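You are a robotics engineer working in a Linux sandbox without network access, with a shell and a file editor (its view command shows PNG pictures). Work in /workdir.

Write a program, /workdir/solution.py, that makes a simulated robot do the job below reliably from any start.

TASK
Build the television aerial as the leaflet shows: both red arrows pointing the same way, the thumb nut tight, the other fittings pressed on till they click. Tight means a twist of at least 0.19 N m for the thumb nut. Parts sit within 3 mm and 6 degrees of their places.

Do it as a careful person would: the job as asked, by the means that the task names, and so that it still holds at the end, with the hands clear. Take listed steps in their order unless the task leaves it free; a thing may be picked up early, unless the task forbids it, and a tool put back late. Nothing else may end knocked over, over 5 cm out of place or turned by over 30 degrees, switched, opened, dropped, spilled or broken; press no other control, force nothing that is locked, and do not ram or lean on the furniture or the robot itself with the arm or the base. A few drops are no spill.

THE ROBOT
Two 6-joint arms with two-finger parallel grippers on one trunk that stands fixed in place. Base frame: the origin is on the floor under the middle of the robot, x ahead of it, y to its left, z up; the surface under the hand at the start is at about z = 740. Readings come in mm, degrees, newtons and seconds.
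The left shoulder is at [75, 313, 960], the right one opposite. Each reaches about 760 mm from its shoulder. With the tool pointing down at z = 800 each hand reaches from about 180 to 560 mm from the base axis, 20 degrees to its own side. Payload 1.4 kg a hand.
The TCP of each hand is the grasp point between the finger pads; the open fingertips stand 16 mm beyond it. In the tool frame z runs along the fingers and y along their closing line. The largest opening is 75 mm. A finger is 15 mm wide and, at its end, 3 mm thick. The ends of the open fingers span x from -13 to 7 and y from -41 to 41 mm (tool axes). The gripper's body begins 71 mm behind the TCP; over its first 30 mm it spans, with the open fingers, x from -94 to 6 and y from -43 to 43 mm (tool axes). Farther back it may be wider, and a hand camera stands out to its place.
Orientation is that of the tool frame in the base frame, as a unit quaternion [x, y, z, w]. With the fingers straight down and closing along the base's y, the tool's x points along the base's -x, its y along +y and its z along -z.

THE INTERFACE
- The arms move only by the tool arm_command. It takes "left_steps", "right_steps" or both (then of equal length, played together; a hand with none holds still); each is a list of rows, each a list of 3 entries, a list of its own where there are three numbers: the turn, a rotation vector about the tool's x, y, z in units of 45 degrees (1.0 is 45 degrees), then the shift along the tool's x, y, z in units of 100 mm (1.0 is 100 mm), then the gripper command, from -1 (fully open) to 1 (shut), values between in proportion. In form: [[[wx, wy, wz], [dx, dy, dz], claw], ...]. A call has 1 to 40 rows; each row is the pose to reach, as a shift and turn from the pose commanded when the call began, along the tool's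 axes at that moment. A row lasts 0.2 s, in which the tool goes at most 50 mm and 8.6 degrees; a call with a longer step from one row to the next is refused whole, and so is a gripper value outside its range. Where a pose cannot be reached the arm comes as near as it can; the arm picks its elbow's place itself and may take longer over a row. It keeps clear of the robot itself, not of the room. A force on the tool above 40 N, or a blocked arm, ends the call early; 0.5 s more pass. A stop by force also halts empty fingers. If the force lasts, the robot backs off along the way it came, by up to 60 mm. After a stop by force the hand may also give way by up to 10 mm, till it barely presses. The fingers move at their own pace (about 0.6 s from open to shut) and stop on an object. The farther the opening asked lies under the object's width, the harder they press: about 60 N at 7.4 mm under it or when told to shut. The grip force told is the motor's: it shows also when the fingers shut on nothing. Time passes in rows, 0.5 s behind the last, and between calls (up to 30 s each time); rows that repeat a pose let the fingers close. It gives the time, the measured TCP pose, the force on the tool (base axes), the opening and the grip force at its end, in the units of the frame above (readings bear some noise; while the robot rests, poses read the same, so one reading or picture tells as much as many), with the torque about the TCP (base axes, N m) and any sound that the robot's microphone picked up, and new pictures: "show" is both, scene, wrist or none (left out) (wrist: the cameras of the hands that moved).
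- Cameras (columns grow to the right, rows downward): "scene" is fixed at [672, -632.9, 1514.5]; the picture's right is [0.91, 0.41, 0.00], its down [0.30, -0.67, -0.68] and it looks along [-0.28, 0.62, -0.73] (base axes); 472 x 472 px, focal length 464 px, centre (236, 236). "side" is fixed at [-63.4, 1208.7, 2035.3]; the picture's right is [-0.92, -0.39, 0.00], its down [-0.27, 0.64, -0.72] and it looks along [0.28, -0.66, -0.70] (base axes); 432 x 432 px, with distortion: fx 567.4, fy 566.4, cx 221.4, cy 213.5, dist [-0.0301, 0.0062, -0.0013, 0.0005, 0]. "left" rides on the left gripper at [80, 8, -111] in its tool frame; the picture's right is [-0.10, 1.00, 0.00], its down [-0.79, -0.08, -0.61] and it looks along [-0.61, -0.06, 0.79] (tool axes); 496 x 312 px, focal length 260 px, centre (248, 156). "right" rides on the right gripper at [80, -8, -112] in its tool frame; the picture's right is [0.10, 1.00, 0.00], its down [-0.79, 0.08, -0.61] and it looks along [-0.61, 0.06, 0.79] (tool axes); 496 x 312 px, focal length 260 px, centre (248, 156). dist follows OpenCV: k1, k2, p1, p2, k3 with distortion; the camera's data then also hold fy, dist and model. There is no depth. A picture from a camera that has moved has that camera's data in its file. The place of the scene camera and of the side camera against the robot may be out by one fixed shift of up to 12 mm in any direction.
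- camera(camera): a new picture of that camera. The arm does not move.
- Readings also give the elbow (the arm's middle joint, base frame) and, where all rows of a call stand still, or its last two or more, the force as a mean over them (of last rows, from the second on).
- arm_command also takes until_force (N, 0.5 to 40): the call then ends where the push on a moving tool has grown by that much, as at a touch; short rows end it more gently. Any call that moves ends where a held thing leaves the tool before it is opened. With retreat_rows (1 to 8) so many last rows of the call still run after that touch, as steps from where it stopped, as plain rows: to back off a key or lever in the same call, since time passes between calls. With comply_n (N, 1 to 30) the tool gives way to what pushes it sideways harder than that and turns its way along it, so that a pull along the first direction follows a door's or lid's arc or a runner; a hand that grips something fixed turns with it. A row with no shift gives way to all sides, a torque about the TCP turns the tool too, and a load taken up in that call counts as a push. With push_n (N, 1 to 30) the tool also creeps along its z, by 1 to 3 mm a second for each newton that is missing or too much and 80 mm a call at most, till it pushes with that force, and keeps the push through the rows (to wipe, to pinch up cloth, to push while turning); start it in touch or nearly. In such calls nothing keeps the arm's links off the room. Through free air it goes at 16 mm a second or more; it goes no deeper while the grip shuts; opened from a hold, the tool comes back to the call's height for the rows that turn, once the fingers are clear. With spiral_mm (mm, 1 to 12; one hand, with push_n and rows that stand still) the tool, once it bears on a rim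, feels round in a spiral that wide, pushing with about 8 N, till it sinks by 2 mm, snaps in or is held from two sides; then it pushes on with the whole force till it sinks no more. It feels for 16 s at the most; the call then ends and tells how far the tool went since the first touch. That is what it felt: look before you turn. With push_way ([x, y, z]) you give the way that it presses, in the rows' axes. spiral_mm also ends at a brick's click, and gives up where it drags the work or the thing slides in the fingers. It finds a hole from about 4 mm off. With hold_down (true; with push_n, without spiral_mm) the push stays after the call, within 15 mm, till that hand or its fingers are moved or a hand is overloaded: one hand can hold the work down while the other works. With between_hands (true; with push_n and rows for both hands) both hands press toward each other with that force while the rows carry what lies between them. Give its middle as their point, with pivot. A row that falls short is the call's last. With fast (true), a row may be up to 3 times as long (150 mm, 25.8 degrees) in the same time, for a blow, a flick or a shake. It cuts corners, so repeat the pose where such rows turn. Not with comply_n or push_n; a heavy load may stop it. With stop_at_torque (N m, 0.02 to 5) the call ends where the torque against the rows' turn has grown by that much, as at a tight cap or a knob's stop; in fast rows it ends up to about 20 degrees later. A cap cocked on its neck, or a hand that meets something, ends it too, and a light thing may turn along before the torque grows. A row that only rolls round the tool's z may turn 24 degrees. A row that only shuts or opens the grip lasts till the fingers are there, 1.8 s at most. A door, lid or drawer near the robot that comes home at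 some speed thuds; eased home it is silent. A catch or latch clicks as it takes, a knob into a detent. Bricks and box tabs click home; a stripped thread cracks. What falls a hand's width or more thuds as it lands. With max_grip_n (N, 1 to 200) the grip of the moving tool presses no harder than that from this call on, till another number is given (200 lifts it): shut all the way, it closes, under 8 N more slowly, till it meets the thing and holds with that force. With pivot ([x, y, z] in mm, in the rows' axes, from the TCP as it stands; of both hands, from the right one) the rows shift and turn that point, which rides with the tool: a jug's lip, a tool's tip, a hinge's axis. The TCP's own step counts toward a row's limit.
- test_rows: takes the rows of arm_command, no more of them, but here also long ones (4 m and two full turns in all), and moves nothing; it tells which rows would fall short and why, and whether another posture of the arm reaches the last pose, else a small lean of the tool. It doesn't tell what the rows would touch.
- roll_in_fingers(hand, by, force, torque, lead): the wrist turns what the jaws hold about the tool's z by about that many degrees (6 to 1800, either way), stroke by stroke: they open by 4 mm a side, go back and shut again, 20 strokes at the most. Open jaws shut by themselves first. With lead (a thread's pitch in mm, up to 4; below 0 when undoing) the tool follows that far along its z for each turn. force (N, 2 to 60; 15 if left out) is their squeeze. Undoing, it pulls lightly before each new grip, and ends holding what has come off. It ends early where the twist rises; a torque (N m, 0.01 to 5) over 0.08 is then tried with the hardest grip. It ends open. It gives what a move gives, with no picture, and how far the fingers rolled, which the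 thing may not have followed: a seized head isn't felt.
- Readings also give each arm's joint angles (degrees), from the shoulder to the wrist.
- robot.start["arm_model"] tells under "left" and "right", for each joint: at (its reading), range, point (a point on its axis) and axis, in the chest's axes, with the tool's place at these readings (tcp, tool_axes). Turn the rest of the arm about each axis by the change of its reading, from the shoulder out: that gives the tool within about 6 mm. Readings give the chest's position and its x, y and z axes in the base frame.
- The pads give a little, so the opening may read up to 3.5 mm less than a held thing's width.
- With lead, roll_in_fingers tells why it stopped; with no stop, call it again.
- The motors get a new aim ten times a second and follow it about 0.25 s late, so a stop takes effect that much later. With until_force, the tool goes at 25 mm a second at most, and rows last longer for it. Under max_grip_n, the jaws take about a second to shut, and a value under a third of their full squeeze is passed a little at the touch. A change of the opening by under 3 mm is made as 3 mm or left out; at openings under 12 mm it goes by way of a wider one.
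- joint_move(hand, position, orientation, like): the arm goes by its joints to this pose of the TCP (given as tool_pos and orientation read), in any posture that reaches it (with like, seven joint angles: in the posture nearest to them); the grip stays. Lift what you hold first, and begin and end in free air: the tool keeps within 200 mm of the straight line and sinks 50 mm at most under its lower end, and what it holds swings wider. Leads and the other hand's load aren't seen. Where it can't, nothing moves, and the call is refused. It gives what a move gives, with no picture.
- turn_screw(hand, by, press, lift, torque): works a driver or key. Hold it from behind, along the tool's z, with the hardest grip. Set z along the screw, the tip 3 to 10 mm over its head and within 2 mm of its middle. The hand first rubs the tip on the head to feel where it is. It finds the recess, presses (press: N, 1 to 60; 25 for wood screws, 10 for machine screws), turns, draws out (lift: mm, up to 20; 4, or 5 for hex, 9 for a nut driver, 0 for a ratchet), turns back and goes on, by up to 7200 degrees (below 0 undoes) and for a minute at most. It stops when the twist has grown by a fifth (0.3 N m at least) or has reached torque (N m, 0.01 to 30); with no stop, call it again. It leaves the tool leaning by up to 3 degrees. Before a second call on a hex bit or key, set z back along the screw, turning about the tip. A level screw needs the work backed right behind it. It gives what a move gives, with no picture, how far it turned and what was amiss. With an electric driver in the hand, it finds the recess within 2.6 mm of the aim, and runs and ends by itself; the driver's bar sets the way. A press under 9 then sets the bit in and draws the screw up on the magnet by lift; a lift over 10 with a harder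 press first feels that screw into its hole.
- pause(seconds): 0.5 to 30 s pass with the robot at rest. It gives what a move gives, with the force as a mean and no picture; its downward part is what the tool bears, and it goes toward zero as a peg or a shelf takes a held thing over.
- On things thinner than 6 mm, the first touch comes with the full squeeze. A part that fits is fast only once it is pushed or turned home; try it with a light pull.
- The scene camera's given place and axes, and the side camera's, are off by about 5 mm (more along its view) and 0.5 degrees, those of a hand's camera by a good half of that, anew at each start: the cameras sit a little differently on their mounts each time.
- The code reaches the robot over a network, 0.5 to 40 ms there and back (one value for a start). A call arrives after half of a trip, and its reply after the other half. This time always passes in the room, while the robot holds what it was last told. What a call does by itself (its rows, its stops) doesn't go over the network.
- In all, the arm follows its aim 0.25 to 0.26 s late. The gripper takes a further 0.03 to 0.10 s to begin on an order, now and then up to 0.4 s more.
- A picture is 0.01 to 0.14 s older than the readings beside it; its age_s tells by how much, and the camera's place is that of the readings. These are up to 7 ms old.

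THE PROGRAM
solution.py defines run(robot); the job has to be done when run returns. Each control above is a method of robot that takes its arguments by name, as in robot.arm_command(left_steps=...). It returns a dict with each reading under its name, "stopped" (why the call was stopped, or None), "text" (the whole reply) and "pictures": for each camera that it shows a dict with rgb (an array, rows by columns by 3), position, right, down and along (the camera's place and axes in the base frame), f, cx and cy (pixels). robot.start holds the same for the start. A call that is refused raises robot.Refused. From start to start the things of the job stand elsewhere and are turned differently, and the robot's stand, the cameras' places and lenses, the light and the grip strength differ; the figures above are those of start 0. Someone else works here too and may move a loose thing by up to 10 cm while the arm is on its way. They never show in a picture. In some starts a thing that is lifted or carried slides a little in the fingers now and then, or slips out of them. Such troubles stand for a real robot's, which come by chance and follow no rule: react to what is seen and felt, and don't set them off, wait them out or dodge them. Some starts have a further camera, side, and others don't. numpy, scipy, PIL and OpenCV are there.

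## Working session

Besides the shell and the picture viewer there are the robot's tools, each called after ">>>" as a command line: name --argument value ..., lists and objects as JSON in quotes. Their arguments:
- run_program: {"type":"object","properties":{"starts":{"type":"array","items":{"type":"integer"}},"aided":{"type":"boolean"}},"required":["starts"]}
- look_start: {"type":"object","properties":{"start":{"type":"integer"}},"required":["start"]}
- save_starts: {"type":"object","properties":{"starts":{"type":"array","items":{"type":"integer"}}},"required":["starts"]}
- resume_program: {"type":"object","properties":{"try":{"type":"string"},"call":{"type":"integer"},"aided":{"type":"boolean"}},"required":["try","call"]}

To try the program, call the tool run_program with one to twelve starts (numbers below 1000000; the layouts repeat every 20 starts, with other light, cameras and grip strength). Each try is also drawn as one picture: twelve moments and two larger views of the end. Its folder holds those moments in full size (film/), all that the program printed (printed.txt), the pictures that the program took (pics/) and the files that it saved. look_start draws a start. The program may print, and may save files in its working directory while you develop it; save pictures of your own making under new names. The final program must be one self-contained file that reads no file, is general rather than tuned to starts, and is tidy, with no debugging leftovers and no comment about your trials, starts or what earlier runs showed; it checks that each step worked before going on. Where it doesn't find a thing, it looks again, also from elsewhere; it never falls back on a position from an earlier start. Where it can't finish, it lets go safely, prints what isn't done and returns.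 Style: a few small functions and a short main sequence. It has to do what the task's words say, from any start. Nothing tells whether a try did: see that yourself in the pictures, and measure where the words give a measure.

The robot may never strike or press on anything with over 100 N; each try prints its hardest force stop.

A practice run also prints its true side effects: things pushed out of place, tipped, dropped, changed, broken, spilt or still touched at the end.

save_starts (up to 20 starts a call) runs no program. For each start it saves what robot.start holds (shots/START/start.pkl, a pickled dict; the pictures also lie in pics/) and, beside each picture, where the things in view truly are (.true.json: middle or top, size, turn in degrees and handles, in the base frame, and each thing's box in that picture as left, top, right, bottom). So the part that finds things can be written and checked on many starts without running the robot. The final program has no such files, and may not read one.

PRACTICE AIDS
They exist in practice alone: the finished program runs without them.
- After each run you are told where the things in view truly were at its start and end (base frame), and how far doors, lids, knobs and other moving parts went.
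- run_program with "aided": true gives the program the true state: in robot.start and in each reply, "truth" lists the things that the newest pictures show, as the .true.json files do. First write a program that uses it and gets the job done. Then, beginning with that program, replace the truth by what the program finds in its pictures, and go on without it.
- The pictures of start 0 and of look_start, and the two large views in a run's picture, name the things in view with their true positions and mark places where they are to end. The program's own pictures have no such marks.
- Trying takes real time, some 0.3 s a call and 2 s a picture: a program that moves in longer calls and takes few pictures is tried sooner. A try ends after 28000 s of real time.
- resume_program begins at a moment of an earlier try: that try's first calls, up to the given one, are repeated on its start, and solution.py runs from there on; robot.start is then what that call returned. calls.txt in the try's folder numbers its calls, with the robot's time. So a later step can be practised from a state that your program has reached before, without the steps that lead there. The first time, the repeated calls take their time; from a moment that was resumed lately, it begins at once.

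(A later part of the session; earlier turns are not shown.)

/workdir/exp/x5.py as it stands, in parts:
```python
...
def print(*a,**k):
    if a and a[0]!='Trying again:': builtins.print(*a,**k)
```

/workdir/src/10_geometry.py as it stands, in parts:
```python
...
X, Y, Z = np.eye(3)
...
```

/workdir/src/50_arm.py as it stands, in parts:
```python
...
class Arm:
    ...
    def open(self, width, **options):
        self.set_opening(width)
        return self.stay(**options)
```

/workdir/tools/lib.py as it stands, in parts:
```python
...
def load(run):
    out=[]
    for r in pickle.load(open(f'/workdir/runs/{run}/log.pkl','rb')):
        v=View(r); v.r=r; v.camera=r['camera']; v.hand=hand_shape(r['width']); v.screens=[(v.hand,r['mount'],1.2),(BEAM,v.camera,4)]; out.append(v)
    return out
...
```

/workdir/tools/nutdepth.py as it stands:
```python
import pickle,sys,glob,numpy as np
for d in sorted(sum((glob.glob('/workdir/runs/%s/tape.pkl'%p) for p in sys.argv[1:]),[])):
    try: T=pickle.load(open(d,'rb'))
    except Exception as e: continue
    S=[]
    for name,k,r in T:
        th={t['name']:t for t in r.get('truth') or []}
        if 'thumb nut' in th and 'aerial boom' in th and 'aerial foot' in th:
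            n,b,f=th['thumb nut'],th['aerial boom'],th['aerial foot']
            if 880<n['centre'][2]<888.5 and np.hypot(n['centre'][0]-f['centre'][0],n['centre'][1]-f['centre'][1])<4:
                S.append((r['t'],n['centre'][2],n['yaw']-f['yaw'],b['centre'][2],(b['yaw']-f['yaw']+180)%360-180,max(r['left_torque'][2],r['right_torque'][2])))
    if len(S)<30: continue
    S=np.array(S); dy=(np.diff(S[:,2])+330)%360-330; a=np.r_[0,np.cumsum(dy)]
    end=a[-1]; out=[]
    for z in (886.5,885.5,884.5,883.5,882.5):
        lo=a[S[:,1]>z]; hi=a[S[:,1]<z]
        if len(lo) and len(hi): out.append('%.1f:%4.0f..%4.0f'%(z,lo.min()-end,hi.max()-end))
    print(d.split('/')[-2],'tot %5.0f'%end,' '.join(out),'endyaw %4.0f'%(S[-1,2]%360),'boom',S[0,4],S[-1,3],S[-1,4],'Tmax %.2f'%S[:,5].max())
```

```bash
cd /workdir && sed -i "s/    for name,k,r in T:/    for name,k,r in T:\n        if 't' not in r: continue/" tools/nutdepth.py && python tools/nutdepth.py '0[3-5]*'
```

```text
036_start20 tot -1258 886.5: 905.. 768 885.5: 495.. 360 884.5:  40..  60 endyaw  117 boom 0.0 868.0 3.0 Tmax 0.07
036_start22 tot -2265 886.5:1734..1756 885.5:1482..1330 884.5:1031..1048 883.5: 574.. 574 882.5: 422.. 269 endyaw  205 boom 0.0 867.0 -3.0 Tmax 0.60
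036_start23 tot -2249 886.5:1975..1774 885.5:1575..1375 884.5:1174.. 975 883.5: 775.. 575 882.5: 376.. 176 endyaw  106 boom 1.0 867.0 2.0 Tmax 0.51
036_start24 tot -2091 886.5:1860..1629 885.5:1316..1311 884.5:1171.. 941 883.5: 710.. 478 882.5: 247..  18 endyaw    7 boom 0.0 868.0 -1.0 Tmax 0.38
036_start25 tot -2169 886.5:1706..1705 885.5:1328..1344 884.5:1136.. 945 883.5: 753.. 561 882.5: 373.. 181 endyaw  172 boom 0.0 868.0 0.0 Tmax 0.62
037_start20 tot -2229 886.5:1877..1738 885.5:1465..1329 884.5:1055.. 920 883.5: 782.. 647 882.5: 329.. 314 endyaw  226 boom -1.0 867.0 -4.0 Tmax 0.35
037_start21 tot -2127 886.5:1711..1599 885.5:1375..1263 884.5:1039.. 928 883.5: 593.. 481 882.5:   0.. 215 endyaw  116 boom 1.0 868.0 1.0 Tmax 0.46
037_start22 tot -2134 886.5:1783..1646 885.5:1374..1240 884.5: 969.. 832 883.5: 560.. 560 882.5: 243.. 229 endyaw  337 boom 0.0 868.0 0.0 Tmax 0.40
037_start23 tot -2128 886.5:1668..1475 885.5:1475..1283 884.5:1091.. 900 883.5: 586.. 572 882.5:   0.. 214 endyaw  219 boom 0.0 868.0 0.0 Tmax 0.41
037_start26 tot -2218 886.5:1770..1585 885.5:1401..1217 884.5:1033..1033 883.5: 850.. 666 882.5: 318.. 304 endyaw   32 boom 0.0 867.0 4.0 Tmax 0.37
037_start27 tot -2135 886.5:1784..1649 885.5:1376..1241 884.5: 969.. 834 883.5: 698.. 563 882.5:   2.. 222 endyaw  291 boom 0.0 868.0 -4.0 Tmax 0.37
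037_start28 tot -2137 886.5:1873..1638 885.5:1405..1174 884.5:1174.. 942 883.5: 708.. 476 882.5:   0.. 231 endyaw    8 boom 0.0 868.0 -1.0 Tmax 0.38
039_start26 tot -2133 886.5:1836..1622 885.5:1406..1190 884.5: 974.. 759 883.5: 759.. 543 882.5:   0.. 217 endyaw  115 boom 0.0 868.0 0.0 Tmax 0.36
039_start27 tot -2140 886.5:1788..1652 885.5:1380..1245 884.5: 973.. 837 883.5: 702.. 566 882.5:   0.. 225 endyaw  287 boom 1.0 868.0 1.0 Tmax 0.43
039_start29 tot -2223 886.5:1925..1708 885.5:1493..1279 884.5:1062.. 844 883.5: 844.. 628 882.5: 331.. 317 endyaw   33 boom 1.0 867.0 1.0 Tmax 0.34
039_start30 tot -2134 886.5:1823..1589 885.5:1357..1126 884.5:1125.. 894 883.5: 661.. 432 882.5: 235.. 221 endyaw  107 boom -1.0 868.0 -1.0 Tmax 0.35
039_start31 tot -2138 886.5:1696..1576 885.5:1335..1215 884.5: 975.. 854 883.5: 613.. 493 882.5:   0.. 225 endyaw  259 boom 0.0 868.0 0.0 Tmax 0.37
039_start32 tot -2133 886.5:1748..1596 885.5:1288..1290 884.5: 832.. 831 883.5: 529.. 529 882.5: 237.. 225 endyaw   58 boom -1.0 868.0 0.0 Tmax 0.37
039_start34 tot -2126 886.5:1739..1611 885.5:1354..1225 884.5: 968.. 840 883.5: 711.. 583 882.5:   0.. 229 endyaw  186 boom 0.0 868.0 0.0 Tmax 0.36
044_start26 tot -2134 886.5:1673..1481 885.5:1481..1289 884.5:1097.. 905 883.5: 714.. 523 882.5:   0.. 219 endyaw  112 boom -1.0 868.0 -1.0 Tmax 0.42
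044_start27 tot -2134 886.5:1785..1652 885.5:1380..1244 884.5: 973.. 837 883.5: 701.. 566 882.5:  -1.. 218 endyaw  291 boom 0.0 868.0 0.0 Tmax 0.38
044_start33 tot -2134 886.5:1783..1647 885.5:1375..1240 884.5: 968.. 832 883.5: 696.. 561 882.5: 234.. 220 endyaw  166 boom 1.0 868.0 1.0 Tmax 0.37
044_start35 tot -2138 886.5:1722..1611 885.5:1388..1277 884.5:1053.. 941 883.5: 607.. 496 882.5: 237.. 223 endyaw   81 boom 1.0 868.0 2.0 Tmax 0.41
044_start36 tot -2177 886.5:1664..1664 885.5:1374..1228 884.5: 939.. 939 883.5: 648.. 609 882.5: 214.. 261 endyaw   15 boom 0.0 868.0 -1.0 Tmax 0.63
044_start37 tot -2150 886.5:1779..1636 885.5:1348..1204 884.5:1060.. 917 883.5: 629.. 490 882.5:   0.. 242 endyaw   58 boom 0.0 868.0 0.0 Tmax 0.60
045_start24 tot -2132 886.5:1823..1591 885.5:1358..1127 884.5:1127.. 897 883.5: 664.. 432 882.5: 230.. 216 endyaw   54 boom 0.0 868.0 0.0 Tmax 0.38
045_start29 tot -2127 886.5:1831..1607 885.5:1384..1159 884.5:1159.. 936 883.5: 712.. 500 882.5:   0.. 223 endyaw  112 boom 0.0 868.0 0.0 Tmax 0.37
045_start30 tot -2135 886.5:1885..1662 885.5:1438..1215 884.5: 991.. 767 883.5: 766.. 543 882.5:  -1.. 220 endyaw   96 boom 0.0 868.0 0.0 Tmax 0.39
045_start31 tot -2139 886.5:1697..1576 885.5:1334..1213 884.5: 973.. 853 883.5: 612.. 492 882.5:   0.. 223 endyaw  266 boom 0.0 868.0 -1.0 Tmax 0.51
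045_start36 tot -2137 886.5:1600..1600 885.5:1293..1293 884.5: 834.. 834 883.5: 529.. 562 882.5: 223.. 223 endyaw  249 boom 0.0 868.0 0.0 Tmax 0.39
045_start38 tot -2195 886.5:1916..1716 885.5:1515..1315 884.5:1116.. 915 883.5: 715.. 605 882.5:   0.. 288 endyaw  355 boom 1.0 868.0 0.0 Tmax 0.65
045_start39 tot -2133 886.5:1829..1604 885.5:1380..1155 884.5:1155.. 930 883.5: 705.. 479 882.5:   0.. 227 endyaw  183 boom 0.0 868.0 0.0 Tmax 0.36
045_start43 tot -2131 886.5:1827..1603 885.5:1378..1154 884.5:1154.. 930 883.5: 706.. 568 882.5:   0.. 216 endyaw  183 boom 0.0 868.0 0.0 Tmax 0.40
046_start40 tot -2137 886.5:1785..1650 885.5:1375..1239 884.5: 967.. 829 883.5: 555.. 591 882.5: 145.. 226 endyaw  271 boom 0.0 868.0 0.0 Tmax 0.36
046_start41 tot -2137 886.5:1720..1608 885.5:1383..1272 884.5:1048.. 936 883.5: 599.. 487 882.5: 235.. 221 endyaw  171 boom 1.0 868.0 0.0 Tmax 0.42
046_start42 tot -2229 886.5:1863..1720 885.5:1429..1285 884.5:1141.. 999 883.5: 694.. 680 882.5: 282.. 324 endyaw  241 boom -1.0 867.0 -3.0 Tmax 0.36
046_start45 tot -2132 886.5:1731..1573 885.5:1413..1251 884.5:1093.. 933 883.5: 614.. 463 882.5:   0.. 223 endyaw  221 boom 0.0 868.0 0.0 Tmax 0.39
046_start46 tot -2130 886.5:1851..1651 885.5:1453..1253 884.5:1053.. 854 883.5: 655.. 497 882.5: 229.. 215 endyaw  201 boom -1.0 868.0 -1.0 Tmax 0.38
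046_start47 tot -2136 886.5:1772..1628 885.5:1339..1197 884.5:1053.. 910 883.5: 624.. 481 882.5:   0.. 225 endyaw  281 boom 0.0 868.0 0.0 Tmax 0.54
046_start48 tot -2139 886.5:1866..1633 885.5:1402..1173 884.5:1172.. 939 883.5: 705.. 544 882.5:   0.. 229 endyaw   45 boom -1.0 868.0 -1.0 Tmax 0.43
046_start54 tot -2146 886.5:1704..1584 885.5:1343..1223 884.5: 981.. 860 883.5: 618.. 498 882.5:   0.. 240 endyaw  235 boom 0.0 868.0 0.0 Tmax 0.45
047_start49 tot -2135 886.5:1849..1624 885.5:1400..1176 884.5: 951.. 951 883.5: 729.. 505 882.5:   0.. 226 endyaw  338 boom -1.0 868.0 -1.0 Tmax 0.33
047_start50 tot -2133 886.5:1669..1668 885.5:1453..1238 884.5:1022.. 806 883.5: 589.. 576 882.5:   0.. 222 endyaw   17 boom 0.0 868.0 0.0 Tmax 0.37
047_start52 tot -2135 886.5:1764..1621 885.5:1333..1187 884.5:1041.. 897 883.5: 609.. 567 882.5:   1.. 221 endyaw  349 boom -1.0 868.0 -1.0 Tmax 0.35
047_start53 tot -2504 886.5:  80..1548 885.5:  80..1548 884.5:   0..1548 883.5:   0..1519 endyaw   57 boom -1.0 868.0 -3.0 Tmax 0.06
047_start57 tot -2131 886.5:1766..1621 885.5:1332..1189 884.5:1045.. 901 883.5: 612.. 506 882.5:   0.. 227 endyaw   35 boom 0.0 868.0 0.0 Tmax 0.33
047_start62 tot -2248 886.5:1865..1713 885.5:1408..1408 884.5:1102.. 948 883.5: 795.. 643 882.5: 353.. 341 endyaw   34 boom 0.0 867.0 -3.0 Tmax 0.45
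048_start52 tot     0  endyaw  350 boom 0.0 868.0 0.0 Tmax 0.08
049_start53 tot -2139 886.5:1677..1550 885.5:1421..1293 884.5:1037.. 908 883.5: 600.. 586 882.5: 241.. 227 endyaw  261 boom -1.0 868.0 -1.0 Tmax 0.46
050_start52 tot    -1  endyaw  349 boom 0.0 868.0 -1.0 Tmax 0.06
052_start53 tot -2137 886.5:1674..1674 885.5:1418..1291 884.5:1035.. 907 883.5: 652.. 524 882.5: 240.. 226 endyaw  258 boom -1.0 868.0 0.0 Tmax 0.39
```

```bash
cd /workdir && cat > tools/nutend.py <<'E'
import pickle,sys,glob,numpy as np
for d in sorted(sum((glob.glob('/workdir/runs/%s/tape.pkl'%p) for p in sys.argv[1:]),[])):
    T=pickle.load(open(d,'rb')); S=[]; X=[]
    for name,k,r in T:
        if 't' not in r: continue
        th={t['name']:t for t in r.get('truth') or []}
        if 'thumb nut' in th and 'aerial boom' in th and 'aerial foot' in th:
            n,b,f=th['thumb nut'],th['aerial boom'],th['aerial foot']; w=th.get('thick washer',dict(centre=[0,0,0],yaw=0,tilt=0))
            if 880<n['centre'][2]<888.5 and np.hypot(n['centre'][0]-f['centre'][0],n['centre'][1]-f['centre'][1])<4:
                h='left' if 'left_steps' in k else 'right'
                S.append((r['t'],n['centre'][2],n['yaw']-f['yaw'],b['centre'][2],(b['yaw']-f['yaw']+180)%360-180,r[h+'_torque'][2],w['centre'][2],w['yaw'],r[h+'_width'],f['yaw'],r[h+'_ft_force'][2]))
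                X.append([l for l in r['text'].split('\n') if 'heard' in l])
    S=np.array(S); dy=(np.diff(S[:,2])+330)%360-330; a=np.r_[0,np.cumsum(dy)]
    print(d.split('/')[-2]); o=[]
    for i in range(1,len(S)):
        if a[i]<-2070 and (dy[i-1]<-1.5 or X[i]) and S[i,0]<S[np.argmin(a),0]+3: o.append('%d:%.2f(b%d,%d w%d,%d f%d)%s'%(-a[i],S[i,5],S[i,3]-860,S[i,4],S[i,6]-870,S[i,7],S[i,9],X[i] or ''))
    print('  '.join(o))
E
python tools/nutend.py 046_start45 046_start40 046_start47 045_start38 044_start36 046_start42 047_start62 039_start29 037_start26 037_start20
```

```text
037_start20
2079:0.06(b8,-1 w3,33 f65)  2093:0.09(b8,-1 w2,33 f65)  2107:0.02(b8,-1 w2,33 f65)  2121:0.11(b8,-1 w3,33 f65)  2131:0.07(b8,-1 w3,32 f65)  2144:0.11(b7,-2 w2,32 f65)  2158:0.17(b7,-2 w2,31 f65)  2161:0.16(b7,-2 w2,31 f65)  2165:0.10(b7,-2 w2,31 f65)  2179:0.12(b7,-2 w2,30 f65)  2192:0.16(b7,-3 w2,30 f65)  2196:0.22(b7,-3 w2,30 f65)  2200:0.21(b7,-3 w2,29 f65)  2204:0.20(b7,-3 w2,29 f65)  2207:0.24(b7,-3 w2,28 f65)  2211:0.24(b7,-4 w2,28 f65)  2215:0.23(b7,-4 w2,27 f65)  2218:0.31(b7,-4 w2,27 f65)  2222:0.31(b7,-4 w2,26 f65)  2226:0.33(b7,-5 w2,26 f65)  2229:0.35(b7,-5 w2,25 f65)
037_start26
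2075:0.08(b8,0 w3,106 f66)  2089:0.07(b8,0 w3,106 f66)  2103:0.06(b8,-1 w2,106 f66)  2105:0.03(b8,-1 w2,105 f66)  2118:0.06(b7,-1 w2,105 f66)  2132:0.08(b7,-1 w2,105 f66)  2146:0.12(b7,-1 w2,104 f66)  2160:0.11(b7,-1 w2,104 f66)  2174:0.12(b7,-2 w2,104 f66)  2187:0.18(b7,-2 w2,103 f66)  2191:0.19(b7,-2 w2,103 f66)  2195:0.22(b7,-2 w2,102 f66)  2199:0.22(b7,-2 w2,102 f66)  2203:0.20(b7,-3 w2,101 f66)  2207:0.23(b7,-3 w2,101 f66)  2211:0.30(b7,-3 w2,100 f66)  2215:0.28(b7,-3 w2,100 f66)  2218:0.33(b7,-4 w2,100 f66)  2222:0.37(b7,-4 w2,99 f66)
039_start29
2079:0.04(b8,1 w3,-54 f54)  2094:0.06(b8,0 w2,-54 f54)  2108:0.09(b8,0 w2,-54 f54)  2121:0.07(b7,0 w2,-54 f54)  2135:0.08(b7,0 w2,-55 f54)  2149:0.11(b7,0 w2,-55 f54)  2163:0.12(b7,0 w2,-55 f54)  2177:0.14(b7,-1 w2,-56 f54)  2181:0.17(b7,-1 w2,-56 f54)  2184:0.13(b7,-1 w2,-57 f54)  2198:0.20(b7,-1 w2,-57 f54)  2202:0.22(b7,-1 w2,-58 f54)  2206:0.22(b7,-2 w2,-58 f54)  2209:0.22(b7,-2 w2,-58 f54)  2213:0.28(b7,-2 w2,-59 f54)  2217:0.30(b7,-2 w2,-59 f54)  2221:0.32(b7,-3 w2,-60 f54)  2224:0.34(b7,-3 w2,-60 f54)
044_start36
2075:0.05(b8,0 w3,-128 f67)  2089:0.13(b8,0 w3,-129 f67)  2102:0.08(b8,0 w3,-129 f67)  2106:0.07(b8,0 w3,-129 f67)  2119:0.18(b8,0 w3,-129 f67)  2123:0.16(b7,0 w2,-129 f67)  2127:0.16(b7,0 w2,-129 f67)  2131:0.09(b7,0 w2,-129 f67)  2145:0.08(b7,0 w2,-129 f67)  2158:0.16(b7,-1 w2,-129 f67)  2162:0.13(b7,-1 w2,-129 f67)  2176:0.12(b7,-1 w2,-129 f67)
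045_start38
2075:0.06(b8,0 w3,51 f64)  2079:0.09(b8,0 w3,51 f64)  2092:0.12(b8,0 w3,51 f64)  2106:0.15(b8,0 w3,51 f64)  2110:0.21(b8,0 w3,51 f64)  2113:0.17(b8,0 w3,51 f64)  2117:0.22(b8,0 w3,51 f64)  2121:0.25(b8,0 w3,51 f64)  2126:0.11(b7,0 w2,51 f64)  2140:0.09(b7,0 w2,51 f64)  2152:0.21(b7,0 w2,51 f64)  2157:0.13(b7,0 w2,51 f64)  2171:0.11(b8,0 w3,51 f64)  2181:0.21(b7,1 w2,51 f63)  2185:0.18(b7,1 w2,51 f63)  2190:0.13(b7,1 w2,51 f63)  2195:0.65(b8,1 w3,46 f59)
046_start40
2076:0.02(b8,0 w3,33 f65)  2090:0.07(b8,0 w3,33 f65)  2103:0.16(b8,0 w3,33 f65)  2106:0.14(b8,0 w3,33 f65)  2110:0.20(b8,0 w3,33 f65)  2114:0.17(b8,0 w3,33 f65)  2118:0.24(b8,0 w3,33 f65)  2122:0.24(b8,0 w3,33 f65)  2126:0.30(b8,0 w3,33 f65)  2136:0.34(b8,-1 w3,33 f65)
046_start42
2078:0.06(b8,-1 w3,168 f66)  2092:0.07(b8,-1 w2,168 f66)  2096:0.09(b8,-1 w2,168 f66)  2109:0.06(b8,-1 w2,168 f66)  2123:0.08(b7,-1 w2,168 f66)  2137:0.09(b7,-2 w2,167 f66)  2152:0.12(b7,-2 w2,167 f66)  2165:0.11(b7,-2 w2,166 f66)  2179:0.15(b7,-2 w2,166 f66)  2183:0.21(b7,-2 w2,166 f66)  2187:0.14(b7,-3 w2,165 f66)  2191:0.20(b7,-3 w2,165 f66)  2195:0.19(b7,-3 w2,164 f66)  2199:0.18(b7,-3 w2,164 f66)  2202:0.29(b7,-3 w2,163 f66)  2206:0.27(b7,-4 w2,163 f66)  2210:0.28(b7,-4 w2,162 f66)  2214:0.29(b7,-4 w2,162 f66)  2218:0.27(b7,-4 w2,161 f66)  2222:0.29(b7,-5 w2,161 f66)  2226:0.31(b7,-5 w2,160 f66)  2229:0.36(b7,-5 w2,160 f66)
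046_start45
2082:0.05(b8,1 w3,-175 f66)  2095:0.09(b8,1 w3,-175 f66)  2108:0.17(b8,1 w3,-175 f66)  2112:0.18(b8,1 w3,-175 f66)  2115:0.23(b8,1 w3,-175 f66)  2119:0.23(b8,1 w3,-176 f66)  2121:0.27(b8,1 w3,-176 f66)  2124:0.34(b8,1 w3,-176 f66)  2128:0.33(b8,1 w3,-176 f66)  2132:0.39(b8,1 w3,-176 f66)  2132:-0.03(b8,1 w3,-176 f66)['heard: snap']  2132:0.02(b8,1 w3,-176 f66)['heard: snap']
046_start47
2082:0.08(b8,0 w3,-106 f103)  2086:0.05(b8,0 w3,-106 f103)  2099:0.08(b8,0 w3,-106 f103)  2112:0.28(b8,0 w3,-106 f103)  2116:0.21(b8,0 w3,-106 f103)  2120:0.25(b8,0 w3,-106 f103)  2123:0.32(b8,0 w3,-106 f103)  2126:0.28(b8,0 w3,-106 f103)  2129:0.27(b8,0 w3,-106 f103)  2133:0.34(b8,0 w3,-106 f103)  2136:0.54(b8,0 w3,-106 f103)
047_start62
2073:0.07(b8,0 w3,-164 f76)  2087:0.02(b8,0 w3,-164 f76)  2100:0.11(b8,0 w2,-164 f76)  2114:0.10(b7,0 w2,-165 f76)  2128:0.07(b7,0 w2,-165 f76)  2142:0.08(b7,0 w2,-165 f76)  2155:0.12(b7,-1 w2,-166 f76)  2168:0.14(b7,-1 w2,-166 f76)  2172:0.14(b7,-1 w2,-166 f76)  2175:0.12(b7,-1 w2,-167 f76)  2189:0.18(b7,-1 w2,-167 f76)  2192:0.17(b7,-1 w2,-168 f76)  2196:0.16(b7,-2 w2,-168 f76)  2199:0.21(b7,-2 w2,-169 f76)  2203:0.22(b7,-2 w2,-169 f76)  2205:0.21(b7,-2 w2,-169 f76)  2218:0.22(b7,-3 w2,-170 f76)  2222:0.12(b7,-3 w2,-170 f76)  2234:0.38(b7,-3 w2,-171 f76)  2239:0.20(b7,-3 w2,-171 f76)  2243:0.14(b7,-4 w2,-172 f76)  2247:0.17(b7,-4 w2,-172 f76)
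```

```bash
cd /workdir && cat src/82_hands.py
```

```text
# ---------------------------------------------------------------- taking and placing

def shows(world, view, part):
    """Takes in what a picture shows of a part; None if it is out of sight. Few edges show on a dark part."""
    quality, n = world.track(view, part, .45 * part.plain)
    return bool(quality > .45 * part.plain or world.track(view, part, .55 * part.plain, 3)[0] > .55 * part.plain) if n else None


def see(world, arm, *parts):
    """Takes in the hand's newest picture, which has to show some parts where they are thought to be."""
    view = picture(world, arm)
    seen = [shows(world, view, part) for part in parts]
    for part, shown in zip(parts, seen):
        if shown is False and not (part.holder and seen[-1]):
            raise Astray(part)
    return view


def grasp(world, arm, part, grip, width, opening):
    """Comes down on a part under the camera's eye and shuts the fingers on it."""
    planned = world.where(part)
    arm.set_opening(opening)
    travel(world, arm, planned @ grip @ shift(0, 0, -BACK_OFF), show=True)
    view = see(world, arm, *part.lineage()[::-1])
    if apart(planned, world.where(part))[0] > 15 or not part.holder and world.right_way_round(view, part) < -1.2:
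        raise Astray(part)
    arm.line(world.where(part) @ grip @ shift(0, 0, -16), show=True)
    see(world, arm, *part.lineage()[::-1])
    arm.line(world.where(part) @ grip @ shift(0, 0, -10), 4)
    if arm.line(world.where(part) @ grip, 3, free=False):
        arm.open(0)
    if not -4.5 < arm.width - width < 2.5:
        arm.open(opening)
        arm.line(arm.tool @ shift(0, 0, -BACK_OFF), free=False)
        raise Trouble('the fingers have missed the %s' % part.name)


def take_hold(world, arm, part, grip):
    """Books a part as held, centred between the fingers and square to them."""
    pose = inv(arm.tool) @ world.where(part)
    seen, across = apply(pose @ grip, PAD), grip[:3, 1] * [1, 1, arm.width < 6 or abs(grip[2, 1]) > .5]
    pose = shift(seen * [1, 0, 1]) @ aligning(pose[:3, :3] @ unit(across), Y) @ shift(-seen) @ pose
    world.put(part, pose, spread(1, .3, 1, 1, 2.5, 1, about=inv(pose) @ shift(PAD)), arm)
    arm.load, arm.held = part, arm.width


def see_load(world, arm, *others, wary=True):
    """Takes in a picture of the held part, which may have slid or swung in the fingers, and of other parts.
    A swing is believed only if it shows against another background too."""
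    part = arm.load
    view, pad = see(world, arm, *others), inv(part.pose) @ shift(PAD)
    down = pad @ aligning(Z, unit(-arm.tool[2, :3] * [1, 0, 1]))
    world.loosen(part, spread(.15, .05, .15, .1, .3, .1, about=pad))
    before, pose, results = world.snapshot(), part.pose, []
    for favour, slid, swung in ((.24, 0, 0), (.16, 3, 0), (.13, 9, 0), (0, 3, 12), (0, 3, -12), (0, 3, 28), (0, 3, -28)):
        if swung and max(result[0] for result in results) > .86:
            break
        if slid:
            swing = 10 if swung or part.body[:, 0].max() > 50 else 3
            world.loosen(part, spread(1, 0, 5 if swung else 3, 1, swing, 1, about=down))
        part.pose = part.pose @ shift(slid * down[:3, 2]) @ pad @ turn(Y, swung) @ inv(pad)
        quality, angle = world.track(view, part, .4 * part.plain)[0] / part.plain, apart(pose, part.pose)[1]
        results.append((favour + quality - .003 * angle, angle, world.snapshot()))
        world.go_back(before)
    _, angle, after = max(results, key=lambda result: result[0])
    if wary and angle > 9:
        arm.line(shift(10 * Z) @ arm.tool, 5, show=True)
        return see_load(world, arm, *others, wary=False)
    world.go_back(after)


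def pick_up(world, part, leg, lift=True):
    arm = leg.arm
    grasp(world, arm, part, leg.grip, leg.width, leg.openings[0])
    take_hold(world, arm, part, leg.grip)
    if lift:
        arm.line(shift(0, 0, 10) @ arm.tool, 4, free=False)
        arm.line(shift(0, 0, 12 + part.depth) @ arm.tool, 10, show=True)
        see_load(world, arm)


def let_go(world, arm, opening, pose, covariance, holder=None):
    """Opens the fingers and draws the hand back."""
    part, arm.load = arm.load, None
    world.put(part, pose, covariance, holder)
    part.last = world.middle(part)
    arm.open(opening)
    arm.line(arm.tool @ shift(0, 0, -BACK_OFF), 8, free=False, show=True)


def check_room(world, part, pose):
    """Makes sure that the hand, as it now holds a part, can bring it to a pose."""
    arm = part.holder
    q, hand = arm.solve(pose @ inv(part.pose)), hand_bodies(arm.width)[REST_OF_HAND]
    if arm.leeway(q) < 0 or world.room(arm, q, hand, world.obstacles(arm)) < -1.5:
        raise Trouble('the %s has shifted too far in the fingers' % part.name)


def set_down(world, part, leg):
    """Leaves the held part on the table or a board."""
    arm = leg.arm
    travel(world, arm, shift(0, 0, 25) @ leg.target @ inv(part.pose), show=True)
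    see_load(world, arm)
    arm.line(shift(0, 0, 6) @ leg.target @ inv(part.pose), 6)
    arm.line(shift(0, 0, -1.5) @ leg.target @ inv(part.pose), 2, free=False)
    arm.bear(-1.5 * Z, PAD)
    let_go(world, arm, leg.openings[1], leg.settled, spread(2, 2, 1, 1, 1, 3))


def height(world, part):
    """How far a part stands over its seat."""
    return (inv(world.where(part.base) @ part.seat) @ world.where(part))[2, 3]


def carry_to(world, part, goal, pace, **options):
    """Moves a held part straight to a pose that is given in the frame of its base."""
    return part.holder.line(world.where(part.base) @ goal @ inv(part.pose), pace, **options)


def miss(world, part, goal):
    return gap(world.where(part.base) @ goal, world.where(part))


def settle(world, part, goal):
    """Brings a held part to a pose in free air, by the arm's readings."""
    for _ in range(4):
        part.holder.target = part.holder.q
        carry_to(world, part, goal, 2)
        if norm(miss(world, part, goal)[:2]) < .6:
            break
    if norm(miss(world, part, goal)[:3]) > 7:
        raise Trouble('something is in the way of the %s' % part.name)


def hover(world, part, goal):
    """Brings a held part to a pose in free air, guided by pictures of it and its base."""
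    for _ in range(3):
        carry_to(world, part, goal @ shift(2 * Z), 6, show=True)
        see_load(world, part.holder, *part.base.lineage()[::-1])
        if norm(miss(world, part, goal @ shift(2 * Z)) * [1, 1, 1, 70, 70, 70]) < 4:
            break
    settle(world, part, goal)


def arrive(world, part, seat):
    """Carries the held part to over its seat. The boom would hide the mast, so it comes from the side."""
    arm, over = part.holder, part.depth + 3 + 14 * (part.name == 'boom')
    aside = -22 * SIDE[arm.hand] * np.sign((seat @ inv(part.pose))[1, 1]) * (part.name == 'boom')
    check_room(world, part, world.where(part.base) @ seat)
    stations = arm.solve(np.array([world.where(part.base) @ seat @ shift(0, k * aside, over + up) @ inv(part.pose)
                                   for up in (19, 6) for k in (1, -1.35)]))
    travel(world, arm, stations[np.minimum(arm.leeway(stations), 5).argmax()], show=True)
    see_load(world, arm, *part.base.lineage()[::-1])
    if aside:
        hover(world, part, seat @ shift(0, 0, over))
    hover(world, part, seat @ shift(0, 0, part.depth + 3))
    check_room(world, part, world.where(part.base) @ seat)


def wipes(world, part, seat):
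    """Ways of wiping the held part over the rim of its seat, as poses: it is tilted so that an edge dips in,
    drawn along till that edge catches, and righted."""
    arm, level = part.holder, np.eye(4)
    for k in range(8):
        way, aside = apply(turn(Z, 45 + 90 * k + 45 * (k // 4)), [X, 1.5 * (k // 4) * Y])
        tilt = turn(np.cross(Z, way), -6 if part.name in ('mast', 'lid') else 6)
        poses = np.array([seat @ shift(aside + along * way + (part.depth + up) * Z) @ M for along, up, M in (
            (1.8, 4.5, tilt), (1.8, -4, tilt), (-6, -4, tilt), (-4, -5, level), (0, -6.5, level))])
        if arm.leeway(arm.solve(world.where(part.base) @ poses @ inv(part.pose))).min() > 0:
            yield poses


def wipe(world, part, seat, poses, look):
    """Lifts the held part off the rim that it has landed on, and wipes it over the rim at that height."""
    arm, excess = part.holder, height(world, part) - part.depth
    if excess > 8:
        raise Trouble('something lies on the seat of the %s' % part.name)
    world.jostle(.2, .2)
    arm.line(shift((6 + max(0, -excess)) * Z) @ arm.tool, 3, free=False)
    if look:
        hover(world, part, seat @ shift(0, 0, part.depth + 4 + max(0, excess)))
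    poses = shift(max(excess, -4) * Z) @ poses
    settle(world, part, poses[0])
    arm.glide(*zip((7, 12, 6, 5), world.where(part.base) @ poses[1:] @ inv(part.pose)), free=False)


def enter(world, part, seat):
    """Lowers the held part onto its seat and presses it home. Where it doesn't click, it is given up only
    once it can't fall: a deep seat tells by the height that it has taken the part, and the lid lies safely anyhow."""
    arm, rim = part.holder, part.depth
    patience = 0 if part.depth > 10 else 2 * len(part.failures) if part.name == 'lid' else 4
    arm.clicked = False
    carry_to(world, part, seat @ shift(0, 0, part.depth - 8), 1.2, free=False)
    for k, poses in enumerate([None, *wipes(world, part, seat)]):
        if k:
            rim = height(world, part)
            wipe(world, part, seat, poses, k % 2 == 0)
        if norm(miss(world, part, seat)[:2]) > 6 or height(world, part) > max(part.depth - .6, rim - 1.5, 4.4):
            continue
        if height(world, part) < part.depth - 2:
            carry_to(world, part, seat @ shift(-2.5 * Z), 2, free=False)
        patience -= 1
        if (press(arm, part.pose[:3, 3], (8, 11, 13, 15, 17, 19, 22) if part.catch else (3, 5))
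                or patience < 0 and -5 < height(world, part) < max(4.4, 2 + part.depth / 4)):
            return
    raise Trouble("the %s doesn't go in" % part.name)


def press(arm, point, forces):
    """Presses down harder and harder, at a point of the tool, till something clicks or gives way.
    A click at the first touch doesn't show that the catch holds, so a firm push follows it."""
    level, firm = arm.tool[2, 3], 17 * arm.clicked
    for force in forces:
        if arm.clicked and force > firm or arm.tool[2, 3] < level - 9 or not arm.bear(-force * Z, point):
            break
    arm.relax()
    return arm.clicked


def tamp(world, part):
    """Presses on a seated part with the tips of the shut fingers, which can't cant it. Tells whether it clicks."""
    ways = [(pointing(part.top * Z, yaw, pitch), np.array([1 + 5.75 * np.sign(pitch), 0, 15.8]))
            for yaw in range(0, 360, 15) for pitch in range(-20, 50, 10)]
    options = [(strain(arm, world.where(part) @ pose @ shift(-tip), True), arm, pose @ shift(-tip), tip)
               for arm in world.arms for pose, tip in ways]
    for price, arm, pose, tip in sorted(options, key=lambda option: option[0]):
        if price < np.inf and fitting(world, arm, world.where(part) @ pose, 0, world.obstacles(arm, [part]), 25)[1]:
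            arm.open(0)
            travel(world, arm, world.where(part) @ shift(25 * Z) @ pose, show=True)
            see(world, arm, *part.lineage()[::-1])
            arm.line(world.where(part) @ shift(4 * Z) @ pose, 4)
            arm.clicked = False
            arm.line(world.where(part) @ shift(-2.5 * Z) @ pose, 1.5, free=False)
            press(arm, tip, (8, 11, 14, 17, 20, 24, 28))
            arm.line(shift(30 * Z) @ arm.tool, 6, free=False)
            world.jostle(.5, .3)
            world.put(part, part.pose @ shift(-height(world, part) * arm.clicked * Z), spread(.5, .5, 1, 1, 1, 1), part.base)
            return arm.clicked
    return False


def holds_fast(part):
    """Whether a held part stays where it is under a light pull."""
    arm, level = part.holder, part.holder.tool[2, 3]
    arm.bear(4.5 * Z, part.pose[:3, 3])
    fast = arm.tool[2, 3] < level + 3
    arm.relax()
    return fast


def confirm(world, part):
    """Whether a part is seen where it is thought to be, from the hand's present place or from another."""
    arm, ways = part.leg.arm, []
    view = picture(world, arm)
    while view is not None:
        if [shows(world, view, link) for link in part.lineage()[::-1]][-1]:
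            return True
        view = look_at(world, world.middle(part), 170, ways, [arm]) if len(ways) < 2 else None
    return False


def fit_on(world, part, leg, seated):
    """Puts the held part on its seat, lets go and looks whether it sits."""
    arm = leg.arm
    seat = inv(world.where(part.base)) @ leg.target
    arm.clicked = seated and part.catch and holds_fast(part)
    if not arm.clicked:
        arrive(world, part, seat)
        enter(world, part, seat)
    world.jostle(.5, .3)
    proud = part.catch and not arm.clicked
    let_go(world, arm, leg.openings[1], part.seat @ shift(2 * proud * Z), spread(.4, .4, 1.5, .7, .7, 1), part.base)
    home = arm.clicked or not part.catch
    if not confirm(world, part):
        raise Astray(part)
    if not (height(world, part) < 2.5 if home else tamp(world, part)):
        raise Trouble("the %s isn't home" % part.name)
```

```bash
cd /workdir && cat > tools/boomlog.py <<'E'
import sys,glob
B='036_start22 036_start23 037_start20 037_start26 039_start29 046_start42 047_start62 044_start36 045_start38'.split()
A='037_start22 037_start23 039_start26 046_start40 045_start43 045_start29 046_start45 046_start46 046_start47 046_start48 047_start49 047_start50 047_start57 044_start26'.split()
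for tag,L in (('B',B),('A',A)):
    for d in L:
        cur=None; o=[]
        for l in open('/workdir/runs/%s/log.txt'%d):
            w=l.split()
            if len(w)>2 and w[1]=='plan':
                cur=w[2]
                if cur in('boom','washer'): o.append('|'+cur+' '+w[3])
            if cur in('boom','washer') and len(w)>1 and w[1] in('entered','!'): o.append(' '.join(w[1:])[:90])
        print(tag,d,' '.join(o))
E
python tools/boomlog.py
```

```text
B 036_start22 |boom left entered [ 0.51 -0.19 0.08 0.26 -0.25 0.38] [-2.8 1.1 -2.3] |washer right entered [-1.1 1.31 0.7 -0.42 -0.26 -0. ] [-0.3 -0.8 0.6]
B 036_start23 |boom left ! left None [] True [0.1 0.9 0.6] 38.0 |boom left ! left None [] True [-0.3 -0.5 0.1] 38.0 entered [-0.91 0.24 1.71 -0.81 -0.27 0.09] [ 2.2 -3.7 1. ] |washer right entered [-0.64 -1.02 -1.26 0.06 0.16 -0. ] [0.2 0.2 1.6]
B 037_start20 |boom left entered [ 0.24 0.22 2.1 0.33 -0.15 -0.36] [-1. -0.3 -0.7] |washer right entered [-0.34 -0.72 0.15 0.28 0.52 -0. ] [-1.9 -1.2 -0.6]
B 037_start26 |boom left entered [ 2.48 -0.01 -0.66 0.18 0.12 -0.16] [-0.3 0. 0. ] |washer right entered [ 0.11 0.2 -1.26 -0.04 -0.05 -0. ] [-1.1 -1.4 -0.2]
B 039_start29 |boom left entered [ 0.74 -0.12 0.33 -0.53 -0.25 0.42] [ 0.9 -0.9 -0.7] |washer right entered [-0.4 1.18 0.05 0.1 -0.01 0. ] [0.3 1.3 0.7]
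B 046_start42 |boom left entered [ 0.21 -0.03 0.65 -0.13 0.12 -0.08] [1.2 0. 0.1] |washer right entered [-0.53 0.91 0.09 0.03 -0.07 0. ] [-0.3 -1.8 0.3]
B 047_start62 |boom left ! left None ['heard: thud'] False [ 0.5 -0.6 -0.9] 26.4 |boom left |boom left entered [-0.91 0.47 0.31 -0.22 -0.09 -0.03] [ 0.5 -0.3 -0.8] |washer right ! right None ['heard: thud'] False [0. 0.6 0.1] 28.4 |washer right entered [ 0.68 -0.05 0.38 0.12 -0.16 0. ] [-1.8 -1.3 -0.2]
B 044_start36 |boom left entered [ 0.91 -0.55 1.81 -0.4 -0.09 -0.07] [-1.8 0.9 -2. ] |washer right entered [-0.7 -0.01 -1.03 -0.37 -0.93 -0. ] [-1.4 -0.9 -0.2]
B 045_start38 |boom right |boom left entered [ 0.23 0.48 0.52 -0.42 -0.09 0.47] [ 0.7 0.1 -1.4] |washer right entered [-0.1 0.33 0.2 -0.52 -0.05 -0. ] [-1.2 -1.3 1. ]
A 037_start22 |boom left entered [-0.37 0.27 2.12 -0.26 -0.51 -0.07] [ 5. -1.9 0.4] |washer right |washer left entered [ 1.22 1.22 -0.87 0.32 0.5 -0. ] [ 0.3 -0.5 0.5]
A 037_start23 |boom left ! left None [] True [-0.6 0.4 0.3] 38.0 ! left None [] True [ 0.8 -0.4 0.2] 38.0 ! left None [] True [-0.4 0.7 -0.3] 38.0 |boom left ! left None [] True [-0.3 -0.4 0.9] 38.0 ! left None [] True [ 0.2 -0.1 0.5] 38.0 ! left None [] True [ 1. 0.4 -0.2] 38.0 ! left None [] True [ 0.6 -0.3 -0.2] 38.0 |boom left entered [ 1.71 0.44 0.58 -0.13 0.11 0.29] [ 0.2 0.2 -0.3] |washer right entered [ 0.64 -1.55 -1.24 0.23 0.22 -0. ] [0.4 0.4 0.6]
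A 039_start26 |boom left entered [ 0.15 0.19 0.34 0.67 -0.16 -0.36] [-1.5 1.1 -1.1] |washer left entered [ 0.6 -1.28 -0.42 -0.34 -0.21 -0. ] [-0.6 0.3 1.1]
A 046_start40 |boom left entered [ 0.97 0.27 0.82 0.28 -0.03 -0.23] [ 0.3 0.8 -1. ] |washer right entered [-0.49 -1.15 1.78 0.24 0.51 -0. ] [-1.3 -0.4 -0.5]
A 045_start43 |boom right entered [-0.46 -1.04 1.03 0.06 -0.26 0. ] [-0.1 -0.7 -0.5] |washer right entered [ 0.87 -0.29 -0.06 0.46 0.06 -0. ] [-0.6 -0.2 -0.8]
A 045_start29 |boom left entered [ 0.28 -0.37 0.12 -0.39 -0.08 -0.01] [ 0.2 0.6 -0.5] |washer right entered [-0.06 1.38 -0.01 0.2 -0.14 0. ] [1.3 1.5 0.3]
A 046_start45 |boom left entered [ 0.97 -0.13 1.96 -0.39 -0.06 0.5 ] [0.6 0.1 0.9] |washer right entered [ 0.5 1.87 -1.44 -0.17 0.1 0. ] [1.2 0.8 0.5]
A 046_start46 |boom left entered [-0.36 -0.22 0.52 0.61 -0.21 0.3 ] [-2. 0.1 -0.1] |washer right entered [ 0.51 1.31 -1.86 -0.26 0.2 0. ] [-0.4 0.9 1.1]
A 046_start47 |boom right entered [ 0.15 -0.15 0.46 0.57 0.74 0.13] [2.9 2.3 0. ] |washer right entered [ 1.33 0.09 -0.92 0.38 0.06 -0. ] [-2.8 -3.8 0.5]
A 046_start48 |boom right entered [-0.52 -1.02 1.93 -0.28 -0.49 -0.37] [0.2 0.4 0. ] |washer right entered [-0.91 -0.36 0.2 -0.32 -0.35 -0. ] [-0.2 2. 1.9]
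A 047_start49 |boom left ! left None ['heard: thud'] False [ 0.2 -1. -0.7] 26.5 |boom left entered [-0.95 0.09 2.96 -0.1 0.15 -0.39] [ 0. -0.5 -1.2] |washer right ! right None ['heard: thud'] False [-0.4 -0.3 0.5] 28.6 |washer right entered [ 0.18 0.32 -1.26 0.18 -0.09 0. ] [-0.2 0.3 1.1]
A 047_start50 |boom left |boom left ! left None ['heard: thud'] False [-0.3 0.3 -1.4] 26.9 |boom left |boom left entered [-0.78 -0.03 3.02 0.28 0.29 -0.15] [-0.7 0.9 -1.3] |washer right ! right None ['heard: thud'] False [ 0. -0.5 0. ] 28.7 |washer right entered [ 0.49 -0.49 -1.23 -0.04 -0.06 -0. ] [-0.6 0.3 0.3]
A 047_start57 |boom right ! right None ['heard: thud'] False [ 0.3 1. -0.5] 26.6 |boom left |boom right entered [0.45 0.19 1.5 0.15 0.18 0.18] [-2.3 -1.7 -1.2] |washer right ! right None ['heard: thud'] False [-0.3 0.6 -0.5] 28.8 |washer right entered [-0.11 0.28 -0.39 -0.22 -0.02 -0. ] [1.6 1.4 1.1]
A 044_start26 |boom left entered [ 0.74 -0.03 0.53 0.02 0.2 -0.07] [-0.4 0.7 0.3] |washer right entered [-0.22 -0.32 -1.37 -0.1 -0.34 -0. ] [-0.8 -0.9 -1.2]
```

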